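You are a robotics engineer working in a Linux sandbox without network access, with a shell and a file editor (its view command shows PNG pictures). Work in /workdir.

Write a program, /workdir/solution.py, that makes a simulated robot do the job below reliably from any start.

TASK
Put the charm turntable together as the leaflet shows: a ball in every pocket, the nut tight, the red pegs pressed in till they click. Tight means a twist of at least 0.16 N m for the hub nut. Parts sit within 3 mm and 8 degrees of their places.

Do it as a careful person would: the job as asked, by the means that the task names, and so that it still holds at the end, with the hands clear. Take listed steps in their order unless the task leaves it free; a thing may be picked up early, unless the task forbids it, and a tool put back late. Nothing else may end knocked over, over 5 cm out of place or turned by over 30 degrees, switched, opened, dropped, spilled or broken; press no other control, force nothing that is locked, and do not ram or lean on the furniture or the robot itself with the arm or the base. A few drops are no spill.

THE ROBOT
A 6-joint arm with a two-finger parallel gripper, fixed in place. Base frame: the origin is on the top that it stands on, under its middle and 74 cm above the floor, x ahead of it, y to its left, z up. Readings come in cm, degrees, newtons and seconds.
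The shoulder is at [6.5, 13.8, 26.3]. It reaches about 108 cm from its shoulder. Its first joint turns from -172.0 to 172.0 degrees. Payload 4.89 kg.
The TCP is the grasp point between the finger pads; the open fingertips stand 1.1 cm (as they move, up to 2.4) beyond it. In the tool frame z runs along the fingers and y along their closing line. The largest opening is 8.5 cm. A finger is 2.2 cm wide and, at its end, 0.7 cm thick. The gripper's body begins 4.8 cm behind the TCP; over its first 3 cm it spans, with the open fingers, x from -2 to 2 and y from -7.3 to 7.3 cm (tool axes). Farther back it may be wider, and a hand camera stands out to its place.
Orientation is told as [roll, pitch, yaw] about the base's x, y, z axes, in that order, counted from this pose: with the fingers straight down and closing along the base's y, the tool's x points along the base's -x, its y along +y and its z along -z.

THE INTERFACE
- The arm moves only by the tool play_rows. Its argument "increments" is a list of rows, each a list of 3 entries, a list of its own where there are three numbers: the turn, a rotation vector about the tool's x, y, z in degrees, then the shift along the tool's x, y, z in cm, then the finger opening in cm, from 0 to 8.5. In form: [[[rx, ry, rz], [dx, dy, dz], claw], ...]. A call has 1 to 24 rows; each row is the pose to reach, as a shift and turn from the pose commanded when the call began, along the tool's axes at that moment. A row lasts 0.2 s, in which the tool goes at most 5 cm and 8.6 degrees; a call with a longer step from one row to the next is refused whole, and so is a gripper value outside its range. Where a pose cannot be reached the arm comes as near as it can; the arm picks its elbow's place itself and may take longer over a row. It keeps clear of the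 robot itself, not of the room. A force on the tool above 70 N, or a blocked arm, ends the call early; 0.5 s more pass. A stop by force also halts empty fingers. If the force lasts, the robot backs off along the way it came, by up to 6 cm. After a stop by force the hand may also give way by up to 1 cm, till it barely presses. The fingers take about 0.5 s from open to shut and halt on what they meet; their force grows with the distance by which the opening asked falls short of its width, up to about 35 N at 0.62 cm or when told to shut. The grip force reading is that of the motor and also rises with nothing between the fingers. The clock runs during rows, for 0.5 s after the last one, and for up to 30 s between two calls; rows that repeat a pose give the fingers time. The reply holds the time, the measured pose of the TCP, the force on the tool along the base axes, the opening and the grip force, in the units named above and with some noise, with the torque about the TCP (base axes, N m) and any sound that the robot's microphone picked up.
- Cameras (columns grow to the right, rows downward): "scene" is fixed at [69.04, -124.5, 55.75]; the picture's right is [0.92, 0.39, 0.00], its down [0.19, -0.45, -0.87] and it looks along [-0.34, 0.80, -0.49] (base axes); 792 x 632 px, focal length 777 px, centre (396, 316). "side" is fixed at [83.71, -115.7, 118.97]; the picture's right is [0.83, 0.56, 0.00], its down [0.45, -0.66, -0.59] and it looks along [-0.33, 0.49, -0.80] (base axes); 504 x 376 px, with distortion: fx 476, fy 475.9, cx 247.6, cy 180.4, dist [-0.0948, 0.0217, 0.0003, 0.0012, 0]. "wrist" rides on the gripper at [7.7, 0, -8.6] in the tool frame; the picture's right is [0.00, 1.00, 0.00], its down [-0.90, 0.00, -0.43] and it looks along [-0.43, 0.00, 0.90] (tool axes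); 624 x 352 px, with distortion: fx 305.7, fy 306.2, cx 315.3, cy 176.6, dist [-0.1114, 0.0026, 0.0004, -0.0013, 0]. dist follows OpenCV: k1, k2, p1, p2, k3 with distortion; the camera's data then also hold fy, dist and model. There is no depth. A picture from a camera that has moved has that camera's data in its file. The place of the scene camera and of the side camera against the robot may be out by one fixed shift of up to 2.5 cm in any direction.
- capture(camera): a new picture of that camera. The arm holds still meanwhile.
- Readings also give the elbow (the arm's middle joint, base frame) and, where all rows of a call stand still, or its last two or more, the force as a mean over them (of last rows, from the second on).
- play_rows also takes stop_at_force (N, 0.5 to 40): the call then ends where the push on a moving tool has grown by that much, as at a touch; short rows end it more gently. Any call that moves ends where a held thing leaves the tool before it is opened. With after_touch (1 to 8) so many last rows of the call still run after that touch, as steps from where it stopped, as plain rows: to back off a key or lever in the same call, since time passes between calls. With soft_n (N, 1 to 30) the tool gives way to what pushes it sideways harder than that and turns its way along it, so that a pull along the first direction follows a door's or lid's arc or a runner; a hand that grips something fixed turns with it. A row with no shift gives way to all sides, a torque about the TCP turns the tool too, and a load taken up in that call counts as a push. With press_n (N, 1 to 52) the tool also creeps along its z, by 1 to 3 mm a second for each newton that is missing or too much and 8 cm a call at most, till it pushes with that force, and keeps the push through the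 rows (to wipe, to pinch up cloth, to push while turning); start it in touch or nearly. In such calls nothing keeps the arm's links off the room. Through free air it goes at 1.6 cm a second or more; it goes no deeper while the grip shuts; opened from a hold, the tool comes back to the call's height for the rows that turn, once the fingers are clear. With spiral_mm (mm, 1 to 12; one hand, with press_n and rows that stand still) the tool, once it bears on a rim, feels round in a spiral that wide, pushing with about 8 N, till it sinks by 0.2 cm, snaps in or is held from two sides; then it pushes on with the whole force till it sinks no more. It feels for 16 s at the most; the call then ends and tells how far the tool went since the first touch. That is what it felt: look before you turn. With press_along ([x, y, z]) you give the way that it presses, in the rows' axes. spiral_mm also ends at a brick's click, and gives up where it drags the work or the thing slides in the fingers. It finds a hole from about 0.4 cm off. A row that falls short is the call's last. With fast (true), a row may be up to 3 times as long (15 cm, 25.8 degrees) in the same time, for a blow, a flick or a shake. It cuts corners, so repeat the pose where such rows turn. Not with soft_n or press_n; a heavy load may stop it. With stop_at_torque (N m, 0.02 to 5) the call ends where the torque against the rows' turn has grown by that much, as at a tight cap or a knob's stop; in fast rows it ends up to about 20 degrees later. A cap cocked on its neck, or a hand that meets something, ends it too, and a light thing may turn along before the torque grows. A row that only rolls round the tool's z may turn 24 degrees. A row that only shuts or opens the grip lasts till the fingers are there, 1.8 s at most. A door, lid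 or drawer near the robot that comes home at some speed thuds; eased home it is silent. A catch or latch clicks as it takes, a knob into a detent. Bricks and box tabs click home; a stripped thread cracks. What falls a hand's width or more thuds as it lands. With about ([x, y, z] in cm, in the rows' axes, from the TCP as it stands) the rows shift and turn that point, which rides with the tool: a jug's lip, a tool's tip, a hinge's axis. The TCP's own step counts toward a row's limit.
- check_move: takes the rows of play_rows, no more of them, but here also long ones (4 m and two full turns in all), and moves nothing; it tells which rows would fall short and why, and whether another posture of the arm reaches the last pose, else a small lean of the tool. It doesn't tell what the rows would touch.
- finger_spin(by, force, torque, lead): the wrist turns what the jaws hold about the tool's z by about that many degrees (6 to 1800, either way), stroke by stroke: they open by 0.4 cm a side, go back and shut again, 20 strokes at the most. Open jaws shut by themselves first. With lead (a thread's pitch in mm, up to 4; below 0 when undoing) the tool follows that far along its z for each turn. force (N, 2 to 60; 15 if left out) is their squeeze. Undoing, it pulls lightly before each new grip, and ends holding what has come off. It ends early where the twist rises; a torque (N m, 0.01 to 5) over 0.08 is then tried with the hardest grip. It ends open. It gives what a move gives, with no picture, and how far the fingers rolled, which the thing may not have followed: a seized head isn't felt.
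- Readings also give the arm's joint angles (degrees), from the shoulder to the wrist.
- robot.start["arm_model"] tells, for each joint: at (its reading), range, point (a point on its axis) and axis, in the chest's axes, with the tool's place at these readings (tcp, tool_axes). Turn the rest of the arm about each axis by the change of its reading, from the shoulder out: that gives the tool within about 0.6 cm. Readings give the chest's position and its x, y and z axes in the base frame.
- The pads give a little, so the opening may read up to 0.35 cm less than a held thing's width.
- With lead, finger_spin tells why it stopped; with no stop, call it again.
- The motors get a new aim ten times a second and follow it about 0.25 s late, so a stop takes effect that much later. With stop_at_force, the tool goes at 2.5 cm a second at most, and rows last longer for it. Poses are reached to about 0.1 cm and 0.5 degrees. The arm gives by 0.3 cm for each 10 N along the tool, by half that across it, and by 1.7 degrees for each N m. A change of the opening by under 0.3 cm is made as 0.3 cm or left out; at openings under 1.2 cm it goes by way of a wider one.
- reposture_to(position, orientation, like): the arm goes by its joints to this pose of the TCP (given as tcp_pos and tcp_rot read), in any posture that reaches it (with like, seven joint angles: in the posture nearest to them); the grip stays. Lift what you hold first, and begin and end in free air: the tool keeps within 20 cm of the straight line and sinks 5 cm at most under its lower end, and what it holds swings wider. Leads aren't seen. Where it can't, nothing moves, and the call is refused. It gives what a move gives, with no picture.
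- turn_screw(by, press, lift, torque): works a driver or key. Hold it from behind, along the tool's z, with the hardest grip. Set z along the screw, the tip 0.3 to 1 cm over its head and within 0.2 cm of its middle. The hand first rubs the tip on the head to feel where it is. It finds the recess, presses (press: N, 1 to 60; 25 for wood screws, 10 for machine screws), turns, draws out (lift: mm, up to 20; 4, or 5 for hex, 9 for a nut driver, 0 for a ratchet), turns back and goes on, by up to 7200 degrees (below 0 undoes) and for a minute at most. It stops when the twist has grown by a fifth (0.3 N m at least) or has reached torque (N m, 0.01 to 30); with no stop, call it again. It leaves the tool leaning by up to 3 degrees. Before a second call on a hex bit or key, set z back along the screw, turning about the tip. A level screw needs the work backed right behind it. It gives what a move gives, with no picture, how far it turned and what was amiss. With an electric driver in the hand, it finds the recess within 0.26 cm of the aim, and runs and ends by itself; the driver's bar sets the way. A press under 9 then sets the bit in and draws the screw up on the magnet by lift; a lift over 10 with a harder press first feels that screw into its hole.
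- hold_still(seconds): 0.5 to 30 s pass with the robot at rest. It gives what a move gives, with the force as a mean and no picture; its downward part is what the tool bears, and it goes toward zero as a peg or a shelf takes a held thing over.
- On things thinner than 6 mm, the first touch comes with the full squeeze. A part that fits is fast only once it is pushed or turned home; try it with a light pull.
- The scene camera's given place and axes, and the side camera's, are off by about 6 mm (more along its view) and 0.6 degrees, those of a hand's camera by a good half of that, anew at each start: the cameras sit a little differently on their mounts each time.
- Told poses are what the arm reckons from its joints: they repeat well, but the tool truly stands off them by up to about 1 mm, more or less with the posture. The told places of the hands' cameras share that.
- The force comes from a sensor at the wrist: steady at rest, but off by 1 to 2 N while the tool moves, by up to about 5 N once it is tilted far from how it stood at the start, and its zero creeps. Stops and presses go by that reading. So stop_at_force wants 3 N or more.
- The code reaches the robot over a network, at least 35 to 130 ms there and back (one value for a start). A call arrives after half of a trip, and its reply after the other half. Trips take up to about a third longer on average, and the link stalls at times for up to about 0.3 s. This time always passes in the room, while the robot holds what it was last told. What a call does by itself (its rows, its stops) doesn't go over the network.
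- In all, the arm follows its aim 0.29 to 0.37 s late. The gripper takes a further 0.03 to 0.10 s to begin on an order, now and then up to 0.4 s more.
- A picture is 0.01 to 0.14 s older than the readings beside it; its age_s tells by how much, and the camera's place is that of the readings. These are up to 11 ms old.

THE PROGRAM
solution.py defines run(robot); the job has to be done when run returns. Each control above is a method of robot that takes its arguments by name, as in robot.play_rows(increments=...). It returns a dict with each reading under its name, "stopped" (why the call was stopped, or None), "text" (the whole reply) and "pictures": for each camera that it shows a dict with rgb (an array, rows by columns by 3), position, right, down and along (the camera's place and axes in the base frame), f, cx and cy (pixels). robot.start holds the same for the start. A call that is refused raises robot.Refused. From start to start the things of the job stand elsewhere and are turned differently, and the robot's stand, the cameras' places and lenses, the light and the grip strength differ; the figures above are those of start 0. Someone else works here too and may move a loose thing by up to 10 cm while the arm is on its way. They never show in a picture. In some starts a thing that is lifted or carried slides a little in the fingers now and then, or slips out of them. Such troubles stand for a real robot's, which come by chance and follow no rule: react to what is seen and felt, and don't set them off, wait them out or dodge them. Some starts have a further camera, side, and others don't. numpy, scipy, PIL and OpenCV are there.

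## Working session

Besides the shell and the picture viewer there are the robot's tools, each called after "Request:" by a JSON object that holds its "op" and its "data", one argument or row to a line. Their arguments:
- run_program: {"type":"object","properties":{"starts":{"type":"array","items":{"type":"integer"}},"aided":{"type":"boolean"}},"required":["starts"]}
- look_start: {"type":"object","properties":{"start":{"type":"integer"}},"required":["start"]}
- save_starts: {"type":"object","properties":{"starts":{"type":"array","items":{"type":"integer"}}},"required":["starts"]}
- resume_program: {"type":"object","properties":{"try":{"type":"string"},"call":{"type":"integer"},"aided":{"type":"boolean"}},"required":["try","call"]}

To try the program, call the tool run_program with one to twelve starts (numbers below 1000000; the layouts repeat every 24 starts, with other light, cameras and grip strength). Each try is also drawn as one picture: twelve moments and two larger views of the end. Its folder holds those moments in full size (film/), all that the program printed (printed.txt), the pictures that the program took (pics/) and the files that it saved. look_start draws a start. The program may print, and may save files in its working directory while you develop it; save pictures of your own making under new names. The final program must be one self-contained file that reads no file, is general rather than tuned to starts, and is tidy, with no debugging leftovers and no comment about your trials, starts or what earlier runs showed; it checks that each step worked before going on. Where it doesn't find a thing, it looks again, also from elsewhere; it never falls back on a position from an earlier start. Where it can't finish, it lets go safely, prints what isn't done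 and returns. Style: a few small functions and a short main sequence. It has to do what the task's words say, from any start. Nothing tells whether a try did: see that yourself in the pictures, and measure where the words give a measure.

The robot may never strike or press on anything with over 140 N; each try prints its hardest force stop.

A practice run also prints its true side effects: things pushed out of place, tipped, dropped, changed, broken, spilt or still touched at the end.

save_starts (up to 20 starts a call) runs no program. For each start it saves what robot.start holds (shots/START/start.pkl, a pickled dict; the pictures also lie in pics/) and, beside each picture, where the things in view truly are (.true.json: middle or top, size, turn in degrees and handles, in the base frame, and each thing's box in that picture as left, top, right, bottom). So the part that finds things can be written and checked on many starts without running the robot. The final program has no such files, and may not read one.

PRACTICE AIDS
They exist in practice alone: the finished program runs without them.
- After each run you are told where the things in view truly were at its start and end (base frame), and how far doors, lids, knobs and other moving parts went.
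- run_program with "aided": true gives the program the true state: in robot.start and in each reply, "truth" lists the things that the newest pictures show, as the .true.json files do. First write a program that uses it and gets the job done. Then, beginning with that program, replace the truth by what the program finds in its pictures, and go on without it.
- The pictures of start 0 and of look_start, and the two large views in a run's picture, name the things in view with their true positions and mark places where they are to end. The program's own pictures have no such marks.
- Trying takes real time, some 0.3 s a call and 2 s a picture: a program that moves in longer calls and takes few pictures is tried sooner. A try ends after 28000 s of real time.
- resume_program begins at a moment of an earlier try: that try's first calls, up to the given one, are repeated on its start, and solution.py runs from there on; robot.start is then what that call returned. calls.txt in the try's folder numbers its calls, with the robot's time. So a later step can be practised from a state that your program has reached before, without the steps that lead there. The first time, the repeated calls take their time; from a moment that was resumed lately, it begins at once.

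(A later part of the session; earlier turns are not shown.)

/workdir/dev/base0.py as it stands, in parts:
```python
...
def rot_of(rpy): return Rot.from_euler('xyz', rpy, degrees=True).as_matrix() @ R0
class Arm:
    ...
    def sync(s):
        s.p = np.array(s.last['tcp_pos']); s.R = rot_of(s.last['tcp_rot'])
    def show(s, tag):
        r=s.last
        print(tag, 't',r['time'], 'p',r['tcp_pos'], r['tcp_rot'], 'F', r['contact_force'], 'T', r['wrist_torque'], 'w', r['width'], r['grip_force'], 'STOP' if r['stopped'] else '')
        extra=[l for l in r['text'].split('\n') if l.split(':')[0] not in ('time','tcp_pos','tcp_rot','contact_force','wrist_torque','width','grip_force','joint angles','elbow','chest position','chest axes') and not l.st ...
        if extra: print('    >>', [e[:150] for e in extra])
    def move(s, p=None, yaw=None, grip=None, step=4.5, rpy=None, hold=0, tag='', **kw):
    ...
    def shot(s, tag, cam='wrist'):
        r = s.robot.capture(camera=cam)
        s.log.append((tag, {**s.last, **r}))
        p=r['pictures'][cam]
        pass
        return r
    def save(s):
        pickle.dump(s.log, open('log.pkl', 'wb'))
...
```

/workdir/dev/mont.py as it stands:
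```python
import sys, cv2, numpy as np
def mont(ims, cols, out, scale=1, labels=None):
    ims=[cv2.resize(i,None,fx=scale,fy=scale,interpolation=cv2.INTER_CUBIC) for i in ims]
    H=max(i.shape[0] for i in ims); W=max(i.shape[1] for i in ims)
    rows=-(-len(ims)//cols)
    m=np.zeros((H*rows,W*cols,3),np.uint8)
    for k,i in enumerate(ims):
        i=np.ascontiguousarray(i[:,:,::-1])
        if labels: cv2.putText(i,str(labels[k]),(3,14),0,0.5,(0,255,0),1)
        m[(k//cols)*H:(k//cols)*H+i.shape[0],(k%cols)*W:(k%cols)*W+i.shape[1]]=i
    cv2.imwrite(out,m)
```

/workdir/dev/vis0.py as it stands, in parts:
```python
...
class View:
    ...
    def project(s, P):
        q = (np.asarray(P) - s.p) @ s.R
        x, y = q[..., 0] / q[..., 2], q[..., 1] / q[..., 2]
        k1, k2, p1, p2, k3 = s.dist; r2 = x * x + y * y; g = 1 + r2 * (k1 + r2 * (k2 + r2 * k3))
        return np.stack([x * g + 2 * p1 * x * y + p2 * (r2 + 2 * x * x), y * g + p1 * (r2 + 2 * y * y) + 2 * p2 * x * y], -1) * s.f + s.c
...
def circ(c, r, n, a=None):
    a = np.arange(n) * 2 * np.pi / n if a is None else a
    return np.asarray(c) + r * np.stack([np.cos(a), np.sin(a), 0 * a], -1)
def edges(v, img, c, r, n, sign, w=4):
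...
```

```bash
cd /workdir && grep -v ">>" runs/008_start3/printed.txt | cut -c1-175 | sed -n '3,30p;112,128p'; python3 -c "
import sys; sys.path.insert(0,'dev')
from mont import *; import pickle
L=pickle.load(open('runs/008_start3/log.pkl','rb'))
W=[(t,r['pictures']['wrist']['rgb'][20:352,120:510]) for t,r in L if 'wrist' in r['pictures']]
W=[w for w in W if w[0] not in ('cage down','plat down','cage grip')]
mont([w for t,w in W],5,'/tmp/a.png',1.0,[t for t,w in W])
"
```

```text
move  [ 35.45 -64.48   3.17] t 35.7 p [35.43, -64.51, 3.09] [-0.1, 0.1, -90.0] F [-0.4, 0.1, 0.0] T [-0.01, -0.08, 0.0] w 4.26 0.1 
move  [ 35.45 -64.48   3.17] t 37.7 p [35.53, -64.49, 3.18] [0.0, -0.1, -90.0] F [-0.9, 0.3, 2.2] T [0.02, -0.14, 0.02] w 3.19 30.7 
move  [ 35.45 -64.48  13.  ] t 39.5 p [35.42, -64.44, 12.93] [0.0, 0.0, -90.0] F [-0.2, -0.3, -1.2] T [0.05, -0.03, -0.03] w 3.19 31.3 
move  [ 21.45 -47.12  13.  ] t 42.8 p [21.52, -47.15, 13.0] [-0.1, 0.1, -90.0] F [0.1, -0.5, -0.8] T [0.1, 0.0, 0.02] w 3.19 30.7 
   TRUTH [([21.5, -47.2, 10.6], 0, 95.0)]
move  [ 21.45 -47.12  10.  ] t 46.7 p [21.45, -47.12, 10.03] [-0.2, 0.1, -90.0] F [-0.9, -0.2, -0.1] T [-0.03, -0.06, 0.01] w 3.19 30.5 
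move  [ 21.45 -47.12   5.5 ] t 50.3 p [21.44, -47.15, 6.21] [0.0, 0.1, -90.0] F [-0.8, -0.1, 0.4] T [-0.04, -0.05, 0.0] w 3.19 31.3 STOP
   TRUTH [([21.4, -47.1, 2.9], 0, 100.0), ([21.4, -47.2, 3.9], 0, 95.0)]
move  [ 21.44 -47.15   6.21] t 52.2 p [21.44, -47.15, 6.21] [0.0, 0.1, -90.0] F [-0.2, 0.1, 0.3] T [-0.01, -0.02, 0.01] w 4.22 0.1 
move  [ 21.45 -47.12  13.  ] t 53.3 p [21.46, -47.09, 13.01] [0.0, 0.0, -90.0] F [-0.3, 0.3, -0.3] T [-0.03, -0.05, -0.01] w 4.22 0.1 
   TRUTH [([21.4, -47.1, 3.9], 0, 95.0)]
move  [ 37.65 -42.1   13.  ] t 55.0 p [37.69, -42.08, 13.02] [0.0, 0.0, -85.1] F [-0.2, 0.2, -0.1] T [-0.04, -0.03, -0.01] w 2.81 0.1 
move  [ 37.65 -42.1    5.  ] t 56.2 p [37.68, -42.02, 5.04] [0.2, 0.0, -85.1] F [-0.4, 0.1, 0.3] T [-0.02, -0.06, 0.0] w 2.81 0.0 
move  [ 37.65 -42.1    4.03] t 57.3 p [37.67, -42.05, 4.03] [0.2, 0.0, -85.1] F [-0.4, 0.1, 0.2] T [-0.01, -0.05, 0.01] w 2.81 0.1 
move  [ 37.65 -42.1    4.03] t 59.0 p [37.68, -42.05, 4.02] [0.2, 0.0, -85.1] F [0.1, 0.2, 0.3] T [-0.03, 0.0, 0.02] w 1.6 16.3 
move  [ 37.65 -42.1   13.  ] t 60.4 p [37.71, -42.06, 13.04] [0.2, 0.0, -85.1] F [-0.6, 0.0, -0.9] T [0.0, -0.1, -0.01] w 1.6 16.0 
move  [ 21.07 -42.73  13.  ] t 62.3 p [21.1, -42.73, 13.03] [0.2, 0.0, -85.1] F [-0.1, 0.0, -0.3] T [-0.01, -0.02, -0.02] w 1.6 15.9 
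move  [ 21.07 -42.73   8.  ] t 63.5 p [21.09, -42.71, 8.01] [0.2, 0.0, -85.1] F [-0.1, 0.1, 0.0] T [-0.02, -0.02, 0.0] w 1.6 15.8 
move  [ 21.07 -42.73   5.8 ] t 66.4 p [21.11, -42.75, 6.31] [0.1, -0.1, -85.1] F [0.0, 0.2, 0.7] T [-0.03, 0.0, 0.01] w 1.6 15.9 STOP
move  [ 21.11 -42.75   6.41] t 67.7 p [21.04, -42.7, 6.41] [0.2, 0.0, -85.1] F [-0.3, 0.0, -0.2] T [0.0, -0.07, 0.02] w 2.17 0.0 
move  [ 21.07 -42.73  13.  ] t 68.9 p [21.07, -42.65, 13.01] [0.2, -0.1, -85.1] F [-0.4, 0.1, -0.4] T [-0.04, -0.08, -0.01] w 2.17 0.1 
move  [ 37.85 -37.9   13.  ] t 70.8 p [37.85, -37.83, 13.02] [0.1, 0.3, -39.9] F [-0.5, 0.0, -0.3] T [0.0, -0.09, -0.01] w 2.77 0.1 
move  [ 37.85 -37.9    5.  ] t 71.9 p [37.82, -37.8, 5.0] [0.2, 0.3, -40.0] F [-0.4, 0.1, 0.1] T [-0.02, -0.07, 0.02] w 2.77 0.2 
move  [ 37.85 -37.9    4.03] t 73.1 p [37.83, -37.81, 3.99] [0.2, 0.2, -40.0] F [-0.3, -0.1, 0.0] T [0.01, -0.04, 0.01] w 2.77 0.1 
move  [ 37.85 -37.9    4.03] t 74.8 p [37.83, -37.81, 3.97] [0.2, 0.2, -40.0] F [-0.2, 0.0, -0.2] T [0.0, -0.06, 0.03] w 1.6 16.2 
move  [ 37.85 -37.9   13.  ] t 76.2 p [37.87, -37.85, 12.96] [0.2, 0.2, -40.0] F [-0.1, 0.0, -0.6] T [-0.01, -0.03, -0.01] w 1.6 15.8 
move  [ 18.08 -44.29  13.  ] t 78.3 p [18.09, -44.3, 13.04] [-0.1, 0.2, -40.0] F [0.1, 0.1, -0.3] T [-0.02, 0.03, -0.01] w 1.6 16.4 
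move  [ 18.08 -44.29   8.  ] t 79.5 p [18.09, -44.26, 7.97] [-0.1, 0.2, -40.0] F [-0.2, 0.2, 0.3] T [-0.03, -0.06, 0.01] w 1.6 16.7 
move  [ 14.95 -86.52   4.48] t 215.1 p [15.06, -86.55, 4.64] [-0.1, -0.2, -89.7] F [0.0, -0.1, 0.4] T [0.04, -0.01, 0.01] w 2.58 30.5 
move  [ 14.95 -86.52  13.  ] t 216.9 p [15.06, -86.49, 13.18] [-0.1, -0.2, -89.7] F [-0.1, 0.1, -0.5] T [0.0, -0.03, -0.01] w 2.58 30.8 
move  [ 21.45 -47.12  13.  ] t 220.6 p [21.45, -47.05, 13.03] [0.0, -0.2, -89.7] F [-0.2, -0.4, -0.1] T [0.05, -0.04, 0.03] w 2.58 31.2 
   TRUTH [([21.4, -47.1, 10.7], 0, 111.0)]
move  [ 21.45 -47.12   9.  ] t 225.1 p [21.42, -47.13, 9.77] [0.0, -0.2, -89.7] F [-0.8, 0.2, 0.8] T [-0.02, -0.13, 0.03] w 2.58 30.9 STOP
   TRUTH [([21.4, -47.1, 7.5], 0, 111.0)]
move  [ 21.42 -47.13   9.87] t 226.8 p [21.5, -47.06, 9.87] [0.0, -0.2, -89.7] F [-0.4, 0.0, 0.0] T [0.01, -0.06, 0.03] w 3.99 0.1 
move  [ 21.45 -47.12  14.  ] t 227.7 p [21.5, -47.03, 14.02] [0.0, -0.3, -89.7] F [-0.3, 0.0, -0.2] T [0.0, -0.05, 0.0] w 3.99 0.0 
   TRUTH [([21.4, -47.1, 7.5], 0, 111.0)]
move  [ 42.47 -51.64  14.  ] t 229.8 p [42.53, -51.63, 13.93] [-0.2, -0.1, -90.2] F [-0.7, -0.2, 0.2] T [0.03, -0.11, -0.01] w 4.33 0.1 
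move  [ 42.47 -51.64   5.  ] t 231.1 p [42.53, -51.68, 4.94] [-0.2, -0.1, -90.2] F [-0.4, -0.1, 0.0] T [0.04, -0.06, 0.03] w 4.33 0.0 
move  [ 42.47 -51.64   2.77] t 232.9 p [42.53, -51.7, 2.72] [-0.1, -0.1, -90.2] F [-0.3, 0.0, 0.3] T [0.02, -0.05, 0.03] w 4.33 0.0 
move  [ 42.47 -51.64   2.77] t 234.6 p [42.53, -51.69, 2.72] [-0.1, -0.1, -90.2] F [-0.2, 0.3, 0.8] T [-0.01, -0.03, 0.01] w 3.0 30.9 
move  [ 42.47 -51.64  13.  ] t 236.6 p [42.49, -51.66, 12.98] [-0.1, -0.2, -90.2] F [-0.3, 0.1, -0.6] T [0.02, -0.05, -0.01] w 3.0 30.7 
move  [ 21.45 -47.12  13.  ] t 239.2 p [21.49, -47.07, 12.96] [-0.2, -0.2, -90.2] F [0.1, -0.1, -0.2] T [0.05, -0.01, 0.0] w 3.0 30.8 
   TRUTH [([21.5, -47.1, 11.1], 0, 59.0)]
move  [ 21.45 -47.12  10.  ] t 242.0 p [21.51, -47.08, 11.86] [-0.2, -0.2, -90.2] F [-0.2, -0.1, 0.8] T [-0.03, -0.03, 0.0] w 3.0 30.7 STOP
```

View /tmp/a.png

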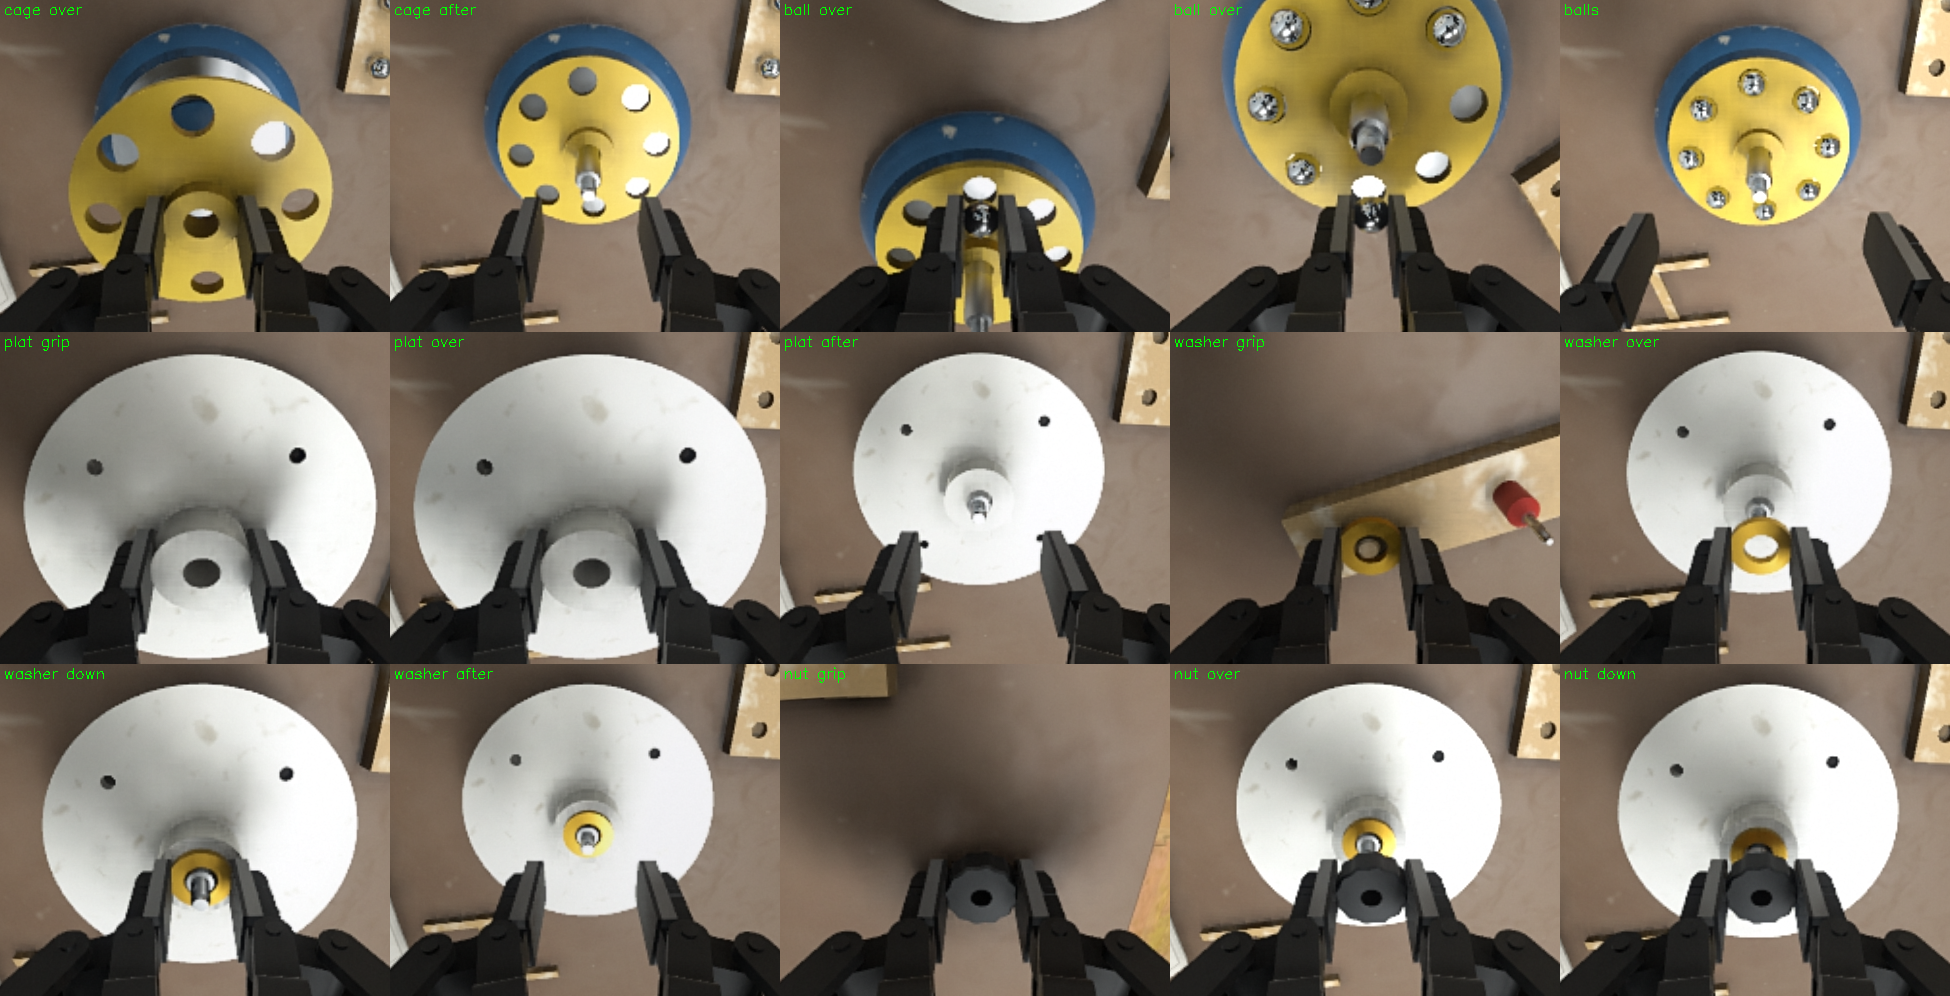

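```bash
cd /workdir && tail -2 runs/008_start3/calls.txt | cut -c1-200; cat dev/base0.py > solution.py; cat >> solution.py <<'EOF'
def run(robot):
    st = robot.start
    if 'tcp_pos' not in st: st.update(robot.hold_still(seconds=0.5))
    a = Arm(robot); a.grip=0
    def T(n):
        r=a.shot('s','scene'); print('   TRUTH',[(t['centre'],t['tilt'],t['yaw']) for t in r['truth'] if t['name'] in n]); return r
    N=['hub nut','turntable foot','turntable platter']
    a.move(hold=4,press_n=5); T(N)
    for k in range(3):
        a.last=robot.play_rows(increments=[[[0,0,12*(i+1)],[0,0,0],0] for i in range(4)],press_n=5); a.sync(); a.show('turn'); T(N)
    for k in range(4):
        a.last=robot.finger_spin(by=360,lead=2,torque=0.25); a.sync(); a.show('spin'); print(a.last['text'][:400].split('\ntime')[0]); T(N)
    a.save()
EOF
```

```text
175 242.1 s capture
176 242.2 s capture
```

Request:
{"op": "resume_program", "data": {
  "try": "runs/008_start3",
  "call": 147,
  "aided": true
}}

```text
start 3: the program ran to its end; ended at 224 s after 16 calls; force stops 0; side effects: vt foot is still touched; picture: runs/009_start3/film.png
truly, at the start (base frame, cm): turntable foot middle [21.4, -47.1, 4.6], turned 84.0 degrees; race ring middle [11.7, -64.6, 1.2], turned 100.0 degrees; ball cage middle [35.4, -64.5, 0.8], turned 95.0 degrees; steel ball middle [37.6, -42.1, 1.9], turned 88.0 degrees; steel ball middle [37.8, -37.9, 1.9], turned 88.0 degrees; steel ball middle [37.9, -33.7, 1.9], turned 88.0 degrees; steel ball middle [38.0, -29.5, 1.9], turned 88.0 degrees; steel ball middle [33.4, -42.0, 1.9], turned 88.0 degrees; steel ball middle [33.6, -37.8, 1.9], turned 88.0 degrees; steel ball middle [33.7, -33.6, 1.9], turned 88.0 degrees; steel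 ball middle [33.8, -29.4, 1.9], turned 88.0 degrees; turntable platter middle [21.7, -27.1, 1.3], turned 93.0 degrees; brass washer middle [14.9, -86.5, 2.3], turned 109.0 degrees; hub nut middle [42.4, -51.7, 0.9], turned 59.0 degrees; charm peg middle [35.3, -79.5, 2.9], turned 109.0 degrees; charm peg middle [30.5, -81.2, 2.9], turned 109.0 degrees
truly, at the end (base frame, cm): turntable foot middle [21.4, -47.1, 4.6], turned 84.0 degrees; race ring middle [21.4, -47.2, 2.9], turned 100.0 degrees; ball cage middle [21.4, -47.2, 3.9], turned 95.0 degrees; steel ball middle [21.1, -42.8, 3.9], turned 89.0 degrees; steel ball middle [18.1, -44.3, 3.9], turned 87.0 degrees; steel ball middle [17.0, -47.5, 3.9], turned 89.0 degrees; steel ball middle [18.6, -50.5, 3.9], turned 90.0 degrees; steel ball middle [21.8, -51.5, 3.9], turned 87.0 degrees; steel ball middle [24.8, -50.0, 3.9], turned 88.0 degrees; steel ball middle [25.8, -46.7, 3.9], turned 88.0 degrees; steel ball middle [24.2, -43.8, 3.9], turned 90.0 degrees; turntable platter middle [21.4, -47.2, 6.0], turned 93.0 degrees; brass washer middle [14.9, -86.5, 2.3], turned 109.0 degrees; hub nut middle [42.4, -51.7, 0.9], turned 59.0 degrees; charm peg middle [35.3, -79.5, 2.9], turned 109.0 degrees; charm peg middle [30.5, -81.2, 2.9], turned 109.0 degrees
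6, 90.0, 146.6]
elbow: [7.28, -13.4, 66.6]
chest position: [0.01, 0.01, 26.29]
chest axes: [[1.0, 0.0, 0.0], [0.0, 1.0, 0.0], [0.0, 0.0, 1.0]]
fingers rolled
   TRUTH [([21.4, -47.1, 4.6], 0, 84.0), ([21.4, -47.2, 6.0], 0, 93.0), ([42.4, -51.7, 0.9], 0, 59.0)]
spin t 219.5 p [21.48, -47.07, 11.69] [-0.1, 0.0, 125.9] F [-0.4, -0.1, 0.3] T [0.02, -0.06, 0.01] w 0.0 24.7 STOP
    >> ['mean force: [-0.49, 0.06, 0.51]', 'fingers rolled: 0.0', 'strokes: 0', 'stopped: the jaws are shut, and hold nothing']
time: 219.5
tcp_pos: [21.48, -47.07, 11.69]
tcp_rot: [-0.1, 0.0, 125.9]
contact_force: [-0.4, -0.1, 0.3]
mean force: [-0.49, 0.06, 0.51]
wrist_torque: [0.02, -0.06, 0.01]
width: 0.0
grip_force: 24.7
joint angles: [-87.5, 18.4, 0.0, 123.2, 141.6, 90.0, 146.6]
elbow: [7.28, -13.4, 66.6]
chest position: [0.01, 0.01, 26.29]
chest axes: [[1.0, 0.0, 0.0], [0.0, 1.0, 0.0], [0.0, 0.0, 1.0]]
fingers rolled
   TRUTH [([21.4, -47.1, 4.6], 0, 84.0), ([21.4, -47.2, 6.0], 0, 93.0), ([42.4, -51.7, 0.9], 0, 59.0)]
spin t 221.8 p [21.48, -47.07, 11.69] [-0.1, 0.0, 125.9] F [-0.4, 0.1, 0.3] T [-0.01, -0.08, 0.0] w 0.0 25.3 STOP
    >> ['mean force: [-0.45, 0.08, 0.49]', 'fingers rolled: 0.0', 'strokes: 0', 'stopped: the jaws are shut, and hold nothing']
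time: 221.8
tcp_pos: [21.48, -47.07, 11.69]
tcp_rot: [-0.1, 0.0, 125.9]
contact_force: [-0.4, 0.1, 0.3]
mean force: [-0.45, 0.08, 0.49]
wrist_torque: [-0.01, -0.08, 0.0]
width: 0.0
grip_force: 25.3
joint angles: [-87.5, 18.4, 0.0, 123.2, 141.6, 90.0, 146.6]
elbow: [7.28, -13.4, 66.6]
chest position: [0.01, 0.01, 26.29]
chest axes: [[1.0, 0.0, 0.0], [0.0, 1.0, 0.0], [0.0, 0.0, 1.0]]
fingers rolled:
   TRUTH [([21.4, -47.1, 4.6], 0, 84.0), ([21.4, -47.2, 6.0], 0, 93.0), ([42.4, -51.7, 0.9], 0, 59.0)]
spin t 224.1 p [21.48, -47.07, 11.69] [-0.1, 0.0, 125.9] F [-0.5, -0.1, 0.5] T [0.02, -0.08, 0.0] w 0.0 24.8 STOP
    >> ['mean force: [-0.49, 0.09, 0.47]', 'fingers rolled: 0.0', 'strokes: 0', 'stopped: the jaws are shut, and hold nothing']
time: 224.1
tcp_pos: [21.48, -47.07, 11.69]
tcp_rot: [-0.1, 0.0, 125.9]
contact_force: [-0.5, -0.1, 0.5]
mean force: [-0.49, 0.09, 0.47]
wrist_torque: [0.02, -0.08, 0.0]
width: 0.0
grip_force: 24.8
joint angles: [-87.5, 18.4, 0.0, 123.2, 141.6, 90.0, 146.6]
elbow: [7.28, -13.4, 66.6]
chest position: [0.01, 0.01, 26.29]
chest axes: [[1.0, 0.0, 0.0], [0.0, 1.0, 0.0], [0.0, 0.0, 1.0]]
fingers rolled:
   TRUTH [([21.4, -47.1, 4.6], 0, 84.0), ([21.4, -47.2, 6.0], 0, 93.0), ([42.4, -51.7, 0.9], 0, 59.0)]
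```

```bash
cd /workdir && sed -i "s/ print(a.last\['text'\]\[:400\].split('\\\\ntime')\[0\]);//" solution.py && grep -n "finger_spin" solution.py
```

```text
56:        a.last=robot.finger_spin(by=360,lead=2,torque=0.25); a.sync(); a.show('spin'); T(N)
```

Request:
{"op": "resume_program", "data": {
  "try": "runs/008_start3",
  "call": 176,
  "aided": true
}}

```text
start 3: the program ran to its end; ended at 363 s after 16 calls; force stops 0; side effects: none; picture: runs/010_start3/film.png
truly, at the start (base frame, cm): turntable foot middle [21.4, -47.1, 4.6], turned 84.0 degrees; race ring middle [11.7, -64.6, 1.2], turned 100.0 degrees; ball cage middle [35.4, -64.5, 0.8], turned 95.0 degrees; steel ball middle [37.6, -42.1, 1.9], turned 88.0 degrees; steel ball middle [37.8, -37.9, 1.9], turned 88.0 degrees; steel ball middle [37.9, -33.7, 1.9], turned 88.0 degrees; steel ball middle [38.0, -29.5, 1.9], turned 88.0 degrees; steel ball middle [33.4, -42.0, 1.9], turned 88.0 degrees; steel ball middle [33.6, -37.8, 1.9], turned 88.0 degrees; steel ball middle [33.7, -33.6, 1.9], turned 88.0 degrees; steel ball middle [33.8, -29.4, 1.9], turned 88.0 degrees; turntable platter middle [21.7, -27.1, 1.3], turned 93.0 degrees; brass washer middle [14.9, -86.5, 2.3], turned 109.0 degrees; hub nut middle [42.4, -51.7, 0.9], turned 59.0 degrees; charm peg middle [35.3, -79.5, 2.9], turned 109.0 degrees; charm peg middle [30.5, -81.2, 2.9], turned 109.0 degrees
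truly, at the end (base frame, cm): turntable foot middle [21.4, -47.1, 4.6], turned 84.0 degrees; race ring middle [21.4, -47.1, 2.9], turned 100.0 degrees; ball cage middle [21.4, -47.2, 3.9], turned 95.0 degrees; turntable platter middle [21.4, -47.1, 6.0], turned 93.0 degrees; brass washer middle [21.4, -47.1, 7.5], turned 112.0 degrees; hub nut middle [21.4, -47.1, 8.9], turned -84.0 degrees; charm peg middle [35.3, -79.5, 2.9], turned 109.0 degrees; charm peg middle [30.5, -81.2, 2.9], turned 109.0 degrees; charm peg middle [25.8, -82.8, 2.9], turned 109.0 degrees; charm peg middle [21.1, -84.4, 2.9], turned 109.0 degrees; ball block middle [35.8, -35.8, 0.7], turned 89.0 degrees; ring rest middle [11.7, -64.6, 0.5], turned 100.0 degrees; turntable leaflet middle [-7.3, -45.0, 13.3], turned 89.0 degrees; peg block middle [24.4, -83.3, 1.3], turned 109.0 degrees
move  [ 21.51 -47.05  11.88] t 243.9 p [21.51, -47.05, 11.88] [-0.2, -0.2, -90.1] F [-0.3, 1.4, 5.8] T [0.01, -0.01, -0.01] w 3.0 31.0 
    >> ['mean force: [-0.24, 1.14, 4.35]']
   TRUTH [([21.4, -47.1, 4.6], 0, 84.0), ([21.4, -47.2, 6.0], 0, 93.0), ([21.5, -47.1, 10.0], 0, 59.0)]
turn t 245.8 p [21.44, -47.14, 11.62] [-0.2, -0.1, -138.4] F [-2.8, -1.5, -0.4] T [-0.1, 0.07, 0.0] w 3.0 30.7 
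   TRUTH [([21.4, -47.1, 4.6], 0, 84.0), ([21.4, -47.2, 6.0], 0, 93.0), ([21.4, -47.1, 9.8], 0, 10.0)]
turn t 247.4 p [21.41, -47.13, 11.21] [0.0, -0.4, 173.8] F [-2.9, -2.1, 2.9] T [-0.03, -0.02, 0.03] w 3.0 30.4 
   TRUTH [([21.4, -47.1, 4.6], 0, 84.0), ([21.4, -47.1, 6.0], 0, 93.0), ([21.4, -47.1, 9.4], 0, -37.0)]
turn t 249.0 p [21.41, -47.13, 11.19] [0.1, -0.3, 125.5] F [-3.5, -1.5, 5.5] T [0.04, -0.08, 0.03] w 3.0 31.4 
   TRUTH [([21.4, -47.1, 4.6], 0, 84.0), ([21.4, -47.1, 6.0], 0, 93.0), ([21.4, -47.1, 9.4], 0, -86.0)]
spin t 277.2 p [21.45, -47.18, 11.02] [-0.2, 0.1, 125.6] F [-0.5, 0.4, -0.3] T [-0.06, -0.07, 0.01] w 4.45 0.0 
    >> ['mean force: [-0.65, 0.29, -0.31]', 'fingers rolled: 360.0', 'strokes: 3']
   TRUTH [([21.4, -47.1, 4.6], 0, 84.0), ([21.4, -47.1, 6.0], 0, 93.0), ([21.4, -47.1, 9.3], 0, -85.0)]
spin t 305.4 p [21.39, -47.11, 10.88] [-0.1, 0.5, 125.6] F [-0.7, 0.2, -0.2] T [-0.01, -0.13, -0.01] w 4.45 0.0 
    >> ['mean force: [-0.75, 0.13, -0.24]', 'fingers rolled: 360.0', 'strokes: 3']
   TRUTH [([21.4, -47.1, 4.6], 0, 84.0), ([21.4, -47.1, 6.0], 0, 93.0), ([21.4, -47.1, 9.1], 0, -84.0)]
spin t 334.4 p [21.4, -47.12, 10.77] [0.3, 0.3, 125.8] F [-0.8, 0.0, -0.3] T [0.01, -0.12, -0.01] w 4.48 0.1 
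    >> ['mean force: [-0.75, 0.18, -0.35]', 'fingers rolled: 360.0', 'strokes: 3']
   TRUTH [([21.4, -47.1, 4.6], 0, 84.0), ([21.4, -47.1, 6.0], 0, 93.0), ([21.4, -47.1, 9.0], 0, -84.0)]
spin t 363.3 p [21.39, -47.12, 10.67] [0.5, 0.3, 125.9] F [-0.9, 0.2, -0.1] T [-0.01, -0.14, 0.0] w 4.45 0.0 
    >> ['mean force: [-0.73, 0.08, -0.14]', 'fingers rolled: 360.0', 'strokes: 3']
   TRUTH [([21.4, -47.1, 4.6], 0, 84.0), ([21.4, -47.1, 6.0], 0, 93.0), ([21.4, -47.1, 8.9], 0, -84.0)]
```

```bash
cd /workdir && tail -1 runs/010_start3/calls.txt | cut -c1-200; cat dev/base0.py dev/vis0.py > solution.py; cat >> solution.py <<'EOF'
FIX=np.r_[-0.259,-0.247,-0.008,np.radians([0.13,0.181,-0.028])]
def plat(x):
    c=x[:2]; th=x[3]; z=x[2]
    return [([*c,z],7.77,120,-1)]+[([c[0]+5.58*np.cos(th+k*np.pi/2),c[1]+5.58*np.sin(th+k*np.pi/2),z],.33,16,1) for k in range(4)]
def fitp(v,x):
    for w in (6,4,2):
        E=[edges(v,v.rgb[...,1],c,r,m,s,w) for c,r,m,s in plat(x)]
        x=least_squares(lambda x: np.concatenate([((v.project(circ(c,r,0,a))-e)*nn).sum(1) for (c,r,m,s),(e,nn,a,_) in zip(plat(x),E)]),x,loss='cauchy',f_scale=.3).x
    return x
def run(robot):
    st = robot.start
    if 'tcp_pos' not in st: st.update(robot.hold_still(seconds=0.5))
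    a = Arm(robot)
    def T(n):
        r=a.shot('s','scene'); print('   TRUTH',[(t['centre'],t['tilt'],t['yaw']) for t in r['truth'] if t['name'] in n]); return r
    def go(xy,z,**k): return a.move([xy[0],xy[1],z],**k)
    N=['hub nut','turntable foot','turntable platter']
    for k in range(2):
        a.last=robot.finger_spin(by=1800,lead=1.25,torque=0.25); a.sync(); a.show('spin'); print(a.last['stopped']); T(N)
        if a.last['stopped']: break
    foot=np.array([21.449,-47.118]); a.grip=4.5
    go(foot,14); go(foot,14,yaw=180); go(foot,14,yaw=-90,grip=8.5); go(foot,12,hold=1)
    x=fitp(View(a.shot('plat')['pictures']['wrist'],FIX),np.r_[foot,5.5,np.radians(93+45)]); print(x)
    c=[35.3+.05,-79.5]
    go(foot,15); go(c,15,grip=2.6); go(c,7,hold=1); a.shot('peg'); go(c,1.9+2.43,step=.5,stop_at_force=4); a.move(grip=0,hold=3); a.shot('peg grip')
    go(c,7,step=.5); a.shot('peg lift'); T(['charm peg']); go(c,14)
    h=np.array(plat(x)[1][0][:2]); go(h,14); go(h,11,hold=1); a.shot('peg over'); T(['charm peg'])
    go(h,7.5,step=.15,stop_at_force=4); a.shot('peg down'); T(['charm peg'])
    for k in range(3):
        go(h,7.5,step=.1,stop_at_force=10+10*k); T(['charm peg','turntable platter'])
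    a.save()
EOF
```

```text
192 363.4 s capture
```

Request:
{"op": "resume_program", "data": {
  "try": "runs/010_start3",
  "call": 192,
  "aided": true
}}

```text
start 3: the program ran to its end; ended at 456 s after 31 calls; force stops 0; side effects: vt peg0 is still touched; picture: runs/011_start3/film.png
truly, at the start (base frame, cm): turntable foot middle [21.4, -47.1, 4.6], turned 84.0 degrees; race ring middle [11.7, -64.6, 1.2], turned 100.0 degrees; ball cage middle [35.4, -64.5, 0.8], turned 95.0 degrees; steel ball middle [37.6, -42.1, 1.9], turned 88.0 degrees; steel ball middle [37.8, -37.9, 1.9], turned 88.0 degrees; steel ball middle [37.9, -33.7, 1.9], turned 88.0 degrees; steel ball middle [38.0, -29.5, 1.9], turned 88.0 degrees; steel ball middle [33.4, -42.0, 1.9], turned 88.0 degrees; steel ball middle [33.6, -37.8, 1.9], turned 88.0 degrees; steel ball middle [33.7, -33.6, 1.9], turned 88.0 degrees; steel ball middle [33.8, -29.4, 1.9], turned 88.0 degrees; turntable platter middle [21.7, -27.1, 1.3], turned 93.0 degrees; brass washer middle [14.9, -86.5, 2.3], turned 109.0 degrees; hub nut middle [42.4, -51.7, 0.9], turned 59.0 degrees; charm peg middle [35.3, -79.5, 2.9], turned 109.0 degrees; charm peg middle [30.5, -81.2, 2.9], turned 109.0 degrees
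truly, at the end (base frame, cm): turntable foot middle [21.4, -47.1, 4.6], turned 84.0 degrees; race ring middle [21.4, -47.1, 2.9], turned 100.0 degrees; ball cage middle [21.4, -47.1, 3.9], turned 95.0 degrees; turntable platter middle [21.4, -47.1, 6.0], turned 92.0 degrees; brass washer middle [21.4, -47.1, 7.5], turned 111.0 degrees; hub nut middle [21.4, -47.1, 8.7], turned -4.0 degrees; charm peg middle [17.3, -43.3, 6.9], turned 120.0 degrees; charm peg middle [30.5, -81.2, 2.9], turned 109.0 degrees; charm peg middle [25.8, -82.8, 2.9], turned 109.0 degrees; charm peg middle [21.1, -84.4, 2.9], turned 109.0 degrees; ball block middle [35.8, -35.8, 0.7], turned 89.0 degrees; ring rest middle [11.7, -64.6, 0.5], turned 100.0 degrees; turntable leaflet middle [-7.3, -45.0, 13.3], turned 89.0 degrees; peg block middle [24.4, -83.3, 1.3], turned 109.0 degrees
  7.  ] t 439.0 p [35.26, -79.54, 6.98] [-0.1, -0.1, -90.3] F [-0.6, 0.2, -0.5] T [-0.01, -0.11, -0.03] w 1.37 30.8 
   TRUTH [([35.2, -79.5, 5.6], 0, 109.0), ([30.5, -81.2, 2.9], 0, 109.0), ([25.8, -82.8, 2.9], 0, 109.0), ([21.1, -84.4, 2.9], 0, 109.0)]
move  [ 35.35 -79.5   14.  ] t 440.4 p [35.24, -79.5, 13.98] [-0.1, 0.0, -90.3] F [-0.4, -0.1, -0.7] T [0.04, -0.07, -0.01] w 1.37 30.4 
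move  [ 17.35 -43.35  14.  ] t 442.9 p [17.35, -43.29, 13.99] [-0.1, -0.2, -90.3] F [-0.5, -0.1, -0.1] T [0.03, -0.09, 0.0] w 1.37 30.6 
move  [ 17.35 -43.35  11.  ] t 444.0 p [17.36, -43.33, 10.96] [-0.2, -0.1, -90.3] F [-0.8, -0.1, 0.1] T [0.02, -0.18, -0.01] w 1.37 30.8 
   TRUTH [([17.3, -43.4, 9.7], 0, 120.0), ([30.5, -81.2, 2.9], 0, 109.0), ([25.8, -82.8, 2.9], 0, 109.0), ([21.1, -84.4, 2.9], 0, 109.0)]
move  [ 17.35 -43.35   7.5 ] t 448.3 p [17.34, -43.31, 8.89] [-0.2, -0.1, -90.3] F [-0.7, 0.0, 1.4] T [0.01, -0.11, 0.01] w 1.37 30.8 STOP
    >> ["stopped in row 18: the force on the tool changed by as much as was asked; the commanded pose now lies on the row's line, as far along as the tool got"]
   TRUTH [([17.3, -43.3, 7.6], 0, 120.0), ([30.5, -81.2, 2.9], 0, 109.0), ([25.8, -82.8, 2.9], 0, 109.0), ([21.1, -84.4, 2.9], 0, 109.0)]
move  [ 17.35 -43.35   7.5 ] t 450.5 p [17.29, -43.36, 8.78] [-0.2, -0.1, -90.3] F [-0.4, 0.4, 3.1] T [0.01, -0.06, 0.0] w 1.37 31.0 STOP
    >> ["stopped in row 7: the force on the tool changed by as much as was asked; the commanded pose now lies on the row's line, as far along as the tool got"]
   TRUTH [([21.4, -47.1, 6.0], 0, 93.0), ([17.3, -43.4, 7.5], 0, 120.0), ([30.5, -81.2, 2.9], 0, 109.0), ([25.8, -82.8, 2.9], 0, 109.0), ([21.1, -84.4, 2.9], 0, 109.0)]
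move  [ 17.35 -43.35   7.5 ] t 453.6 p [17.28, -43.4, 8.26] [-0.2, -0.1, -90.3] F [-0.5, 0.3, 2.2] T [0.01, -0.04, -0.01] w 1.37 30.7 STOP
    >> ['heard: snap', "stopped in row 12: the force on the tool changed by as much as was asked; the commanded pose now lies on the row's line, as far along as the tool got"]
   TRUTH [([21.4, -47.1, 6.0], 0, 93.0), ([17.3, -43.4, 7.0], 0, 120.0), ([30.5, -81.2, 2.9], 0, 109.0), ([25.8, -82.8, 2.9], 0, 109.0), ([21.1, -84.4, 2.9], 0, 109.0)]
move  [ 17.35 -43.35   7.5 ] t 456.1 p [17.33, -43.29, 8.22] [-0.2, -0.3, -90.3] F [-3.5, 3.1, 19.4] T [0.01, -0.11, -0.01] w 1.37 30.7 
   TRUTH [([21.4, -47.1, 6.0], 1, 92.0), ([17.3, -43.3, 6.9], 0, 120.0), ([30.5, -81.2, 2.9], 0, 109.0), ([25.8, -82.8, 2.9], 0, 109.0), ([21.1, -84.4, 2.9], 0, 109.0)]
```

```bash
cd /workdir && head -14 runs/011_start3/printed.txt | cut -c1-260; python3 -c "
import sys; sys.path.insert(0,'dev')
from mont import *; import pickle
L=pickle.load(open('runs/011_start3/log.pkl','rb'))
W=[(t,r['pictures']['wrist']['rgb'][120:330,220:420]) for t,r in L if 'wrist' in r['pictures']]
mont([w for t,w in W],3,'/tmp/a.png',2.5,[t for t,w in W])
"
```

```text
spin t 420.5 p [21.4, -47.1, 10.38] [-0.4, -0.8, -107.0] F [-0.6, 0.4, -0.4] T [-0.02, -0.11, -0.03] w 4.48 0.1 STOP
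    >> ['mean force: [-0.54, 0.37, -0.31]', 'fingers rolled: 642.0', 'strokes: 6', 'stopped: the twist at the wrist rose to the torque asked for']
the twist at the wrist rose to the torque asked for
   TRUTH [([21.4, -47.1, 4.6], 0, 84.0), ([21.4, -47.1, 6.0], 0, 93.0), ([21.4, -47.1, 8.7], 0, -4.0)]
move  [ 21.45 -47.12  14.  ] t 421.5 p [21.44, -47.1, 13.93] [-0.4, -0.8, -107.0] F [-0.5, 0.4, -0.5] T [-0.03, -0.09, -0.01] w 4.48 0.0 
move  [ 21.45 -47.12  14.  ] t 424.2 p [21.44, -47.13, 13.98] [-0.1, -0.4, 179.9] F [-0.6, 0.2, -0.2] T [-0.03, -0.11, -0.01] w 4.48 0.2 
move  [ 21.45 -47.12  14.  ] t 427.4 p [21.45, -47.13, 13.96] [-0.1, 0.0, -90.2] F [-0.5, 0.3, -0.1] T [-0.03, -0.08, -0.01] w 8.47 0.0 
move  [ 21.45 -47.12  12.  ] t 428.5 p [21.45, -47.15, 12.04] [-0.1, 0.0, -90.3] F [-0.7, 0.1, 0.2] T [-0.02, -0.12, -0.01] w 8.47 0.2 
[ 21.5012284  -47.07979333   5.48410454   2.4100251 ]
move  [ 21.45 -47.12  15.  ] t 429.6 p [21.44, -47.09, 14.97] [-0.1, 0.0, -90.3] F [-0.7, 0.2, 0.1] T [-0.01, -0.14, -0.01] w 8.47 0.2 
move  [ 35.35 -79.5   15.  ] t 431.9 p [35.32, -79.48, 14.96] [-0.2, 0.1, -90.3] F [-0.8, 0.5, -0.2] T [-0.05, -0.13, 0.01] w 2.62 0.0 
move  [ 35.35 -79.5    7.  ] t 433.2 p [35.22, -79.55, 6.98] [-0.1, -0.1, -90.3] F [-0.4, 0.0, 0.1] T [0.0, -0.1, 0.01] w 2.62 0.0 
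move  [ 35.35 -79.5    4.33] t 435.3 p [35.23, -79.54, 4.34] [-0.1, -0.1, -90.3] F [-0.3, 0.0, -0.1] T [0.02, -0.09, 0.01] w 2.62 0.1 
move  [ 35.35 -79.5    4.33] t 437.0 p [35.23, -79.54, 4.34] [-0.1, -0.1, -90.3] F [-0.4, 0.3, 0.1] T [-0.01, -0.09, 0.03] w 1.37 30.6 
```

View /tmp/a.png

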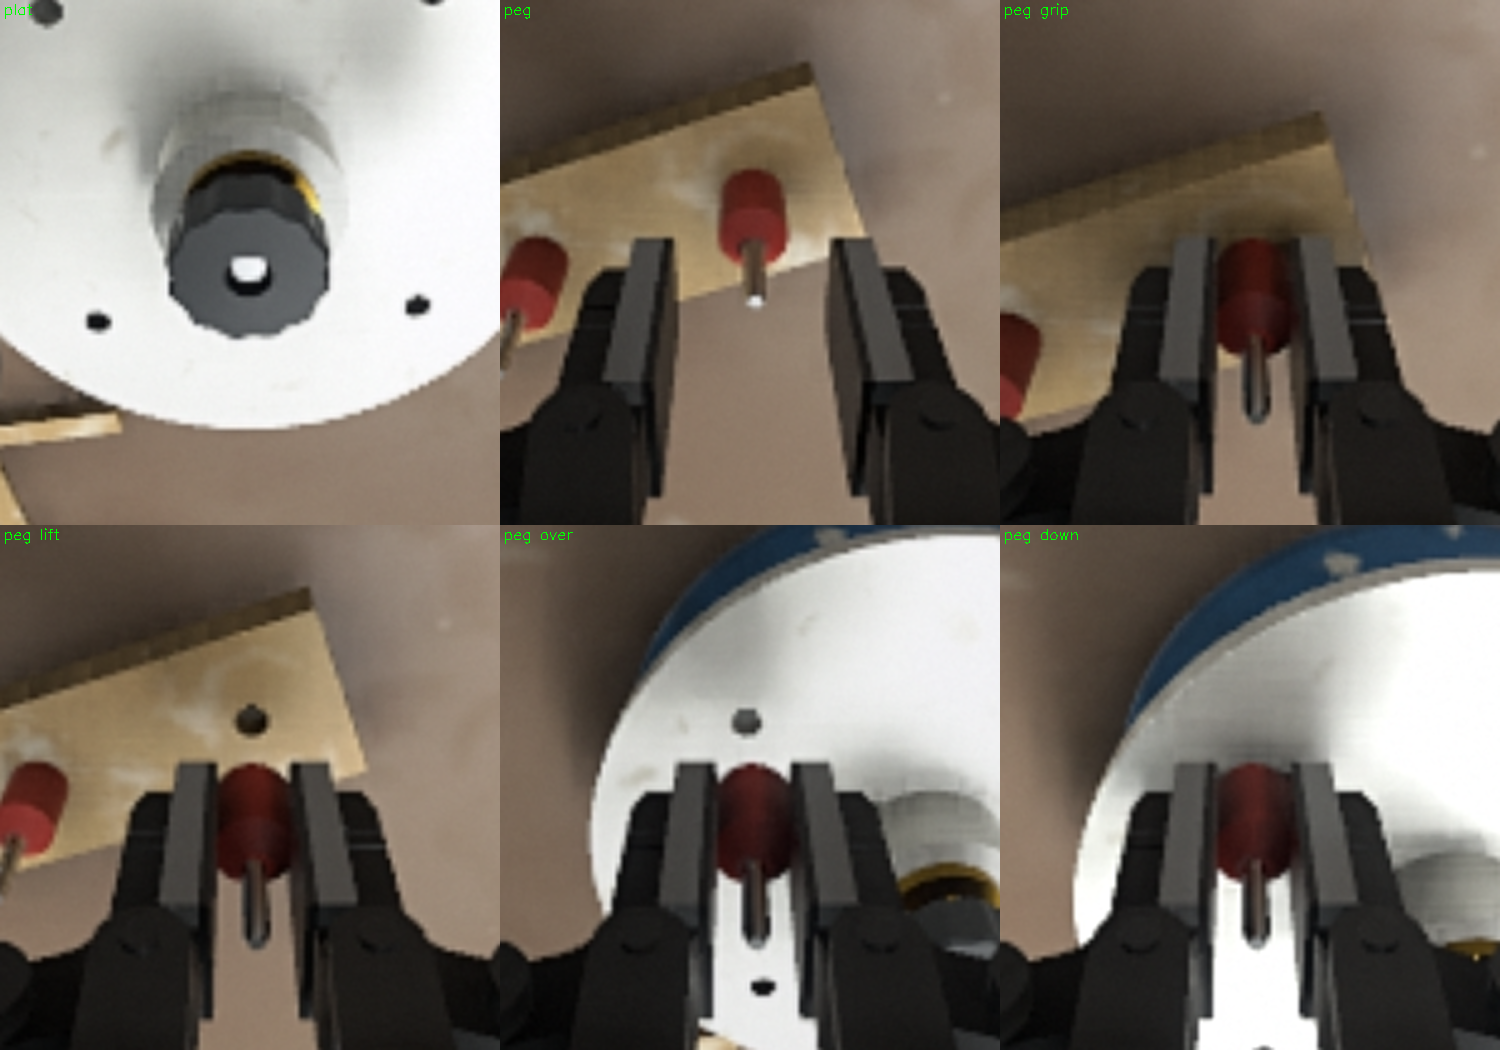

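```bash
cd /workdir && python3 -c "
import json,glob,numpy as np
for s in range(24):
    th={}
    for f in glob.glob(f'shots/{s}/pics/*.true.json'):
        for t in json.load(open(f))['things']: th.setdefault(t['name'],set()).add(tuple(t['centre']))
    r=lambda n:[round(float(np.hypot(c[0]-6,c[1])),1) for c in th[n]]
    print(s,'plat',r('turntable platter'),'ball',min(r('steel ball')),'peg',max(r('charm peg')),'washer',r('brass washer'),end=' | ')
    if s%2: print()
"
cat dev/base0.py > solution.py; cat >> solution.py <<'EOF'
def run(robot):
    a=Arm(robot)
    def chk(p,dyaw,lean):
        p=np.array(p,float); rho=np.hypot(p[0]-6,p[1]); j1=np.degrees(np.arctan2(p[1],p[0]-6)-np.arcsin(13.4/rho))
        ax=np.array([np.sin(np.radians(j1)),-np.cos(np.radians(j1)),0])
        R=Rot.from_rotvec(ax*lean,degrees=True).as_matrix()@rot_of([0,0,j1+dyaw])
        rows=[[Rot.from_matrix(a.R.T@R).as_rotvec(degrees=True).tolist(),(a.R.T@(p+[0,0,dz]-a.p)).tolist(),5.0] for dz in (11,5,0)]
        r=robot.check_move(increments=rows)
        print(p,dyaw,lean,list(r) if lean==0 and dyaw==0 else '',repr(r['text'][:330]))
    a.move([25,40,25],45)
    for dy,l in [(0,0),(0,-15),(0,-25),(0,-35),(-90,-25),(-160,-15),(-160,-25)]: chk([17.5,16.2,3.3],dy,l)
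    for l in (0,8,14): chk([41.6,88.8,4.3],0,l)
    for dy,l in [(0,0),(90,0),(0,-10)]: chk([14.2,27,3.3],dy,l)
    print(a.last['text'])
EOF
```

```text
0 plat [32.2] ball 44.0 peg 88.5 washer [81.7] | 1 plat [29.6] ball 39.2 peg 85.9 washer [86.4] | 
2 plat [28.2] ball 40.3 peg 92.3 washer [82.7] | 3 plat [31.3] ball 40.5 peg 84.8 washer [87.0] | 
4 plat [31.6] ball 38.1 peg 83.7 washer [83.0] | 5 plat [33.4] ball 32.1 peg 90.1 washer [85.1] | 
6 plat [31.5] ball 42.9 peg 93.1 washer [82.9] | 7 plat [32.8] ball 37.8 peg 84.2 washer [85.1] | 
8 plat [27.9] ball 43.5 peg 85.0 washer [80.4] | 9 plat [30.1] ball 35.6 peg 85.1 washer [80.0] | 
10 plat [33.5] ball 36.3 peg 89.6 washer [81.6] | 11 plat [19.9] ball 27.6 peg 88.1 washer [74.1] | 
12 plat [31.1] ball 37.8 peg 87.8 washer [83.4] | 13 plat [28.9] ball 32.0 peg 85.8 washer [82.5] | 
14 plat [31.0] ball 35.6 peg 93.7 washer [81.7] | 15 plat [29.6] ball 33.1 peg 94.2 washer [81.7] | 
16 plat [27.6] ball 35.8 peg 93.2 washer [82.6] | 17 plat [30.4] ball 38.8 peg 95.7 washer [80.6] | 
18 plat [28.7] ball 39.5 peg 83.7 washer [81.7] | 19 plat [29.7] ball 33.9 peg 94.5 washer [81.5] | 
20 plat [29.3] ball 39.8 peg 89.1 washer [83.6] | 21 plat [27.5] ball 40.7 peg 92.9 washer [84.3] | 
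22 plat [31.9] ball 38.0 peg 86.2 washer [80.6] | 23 plat [30.1] ball 39.0 peg 89.6 washer [80.7] | 
```

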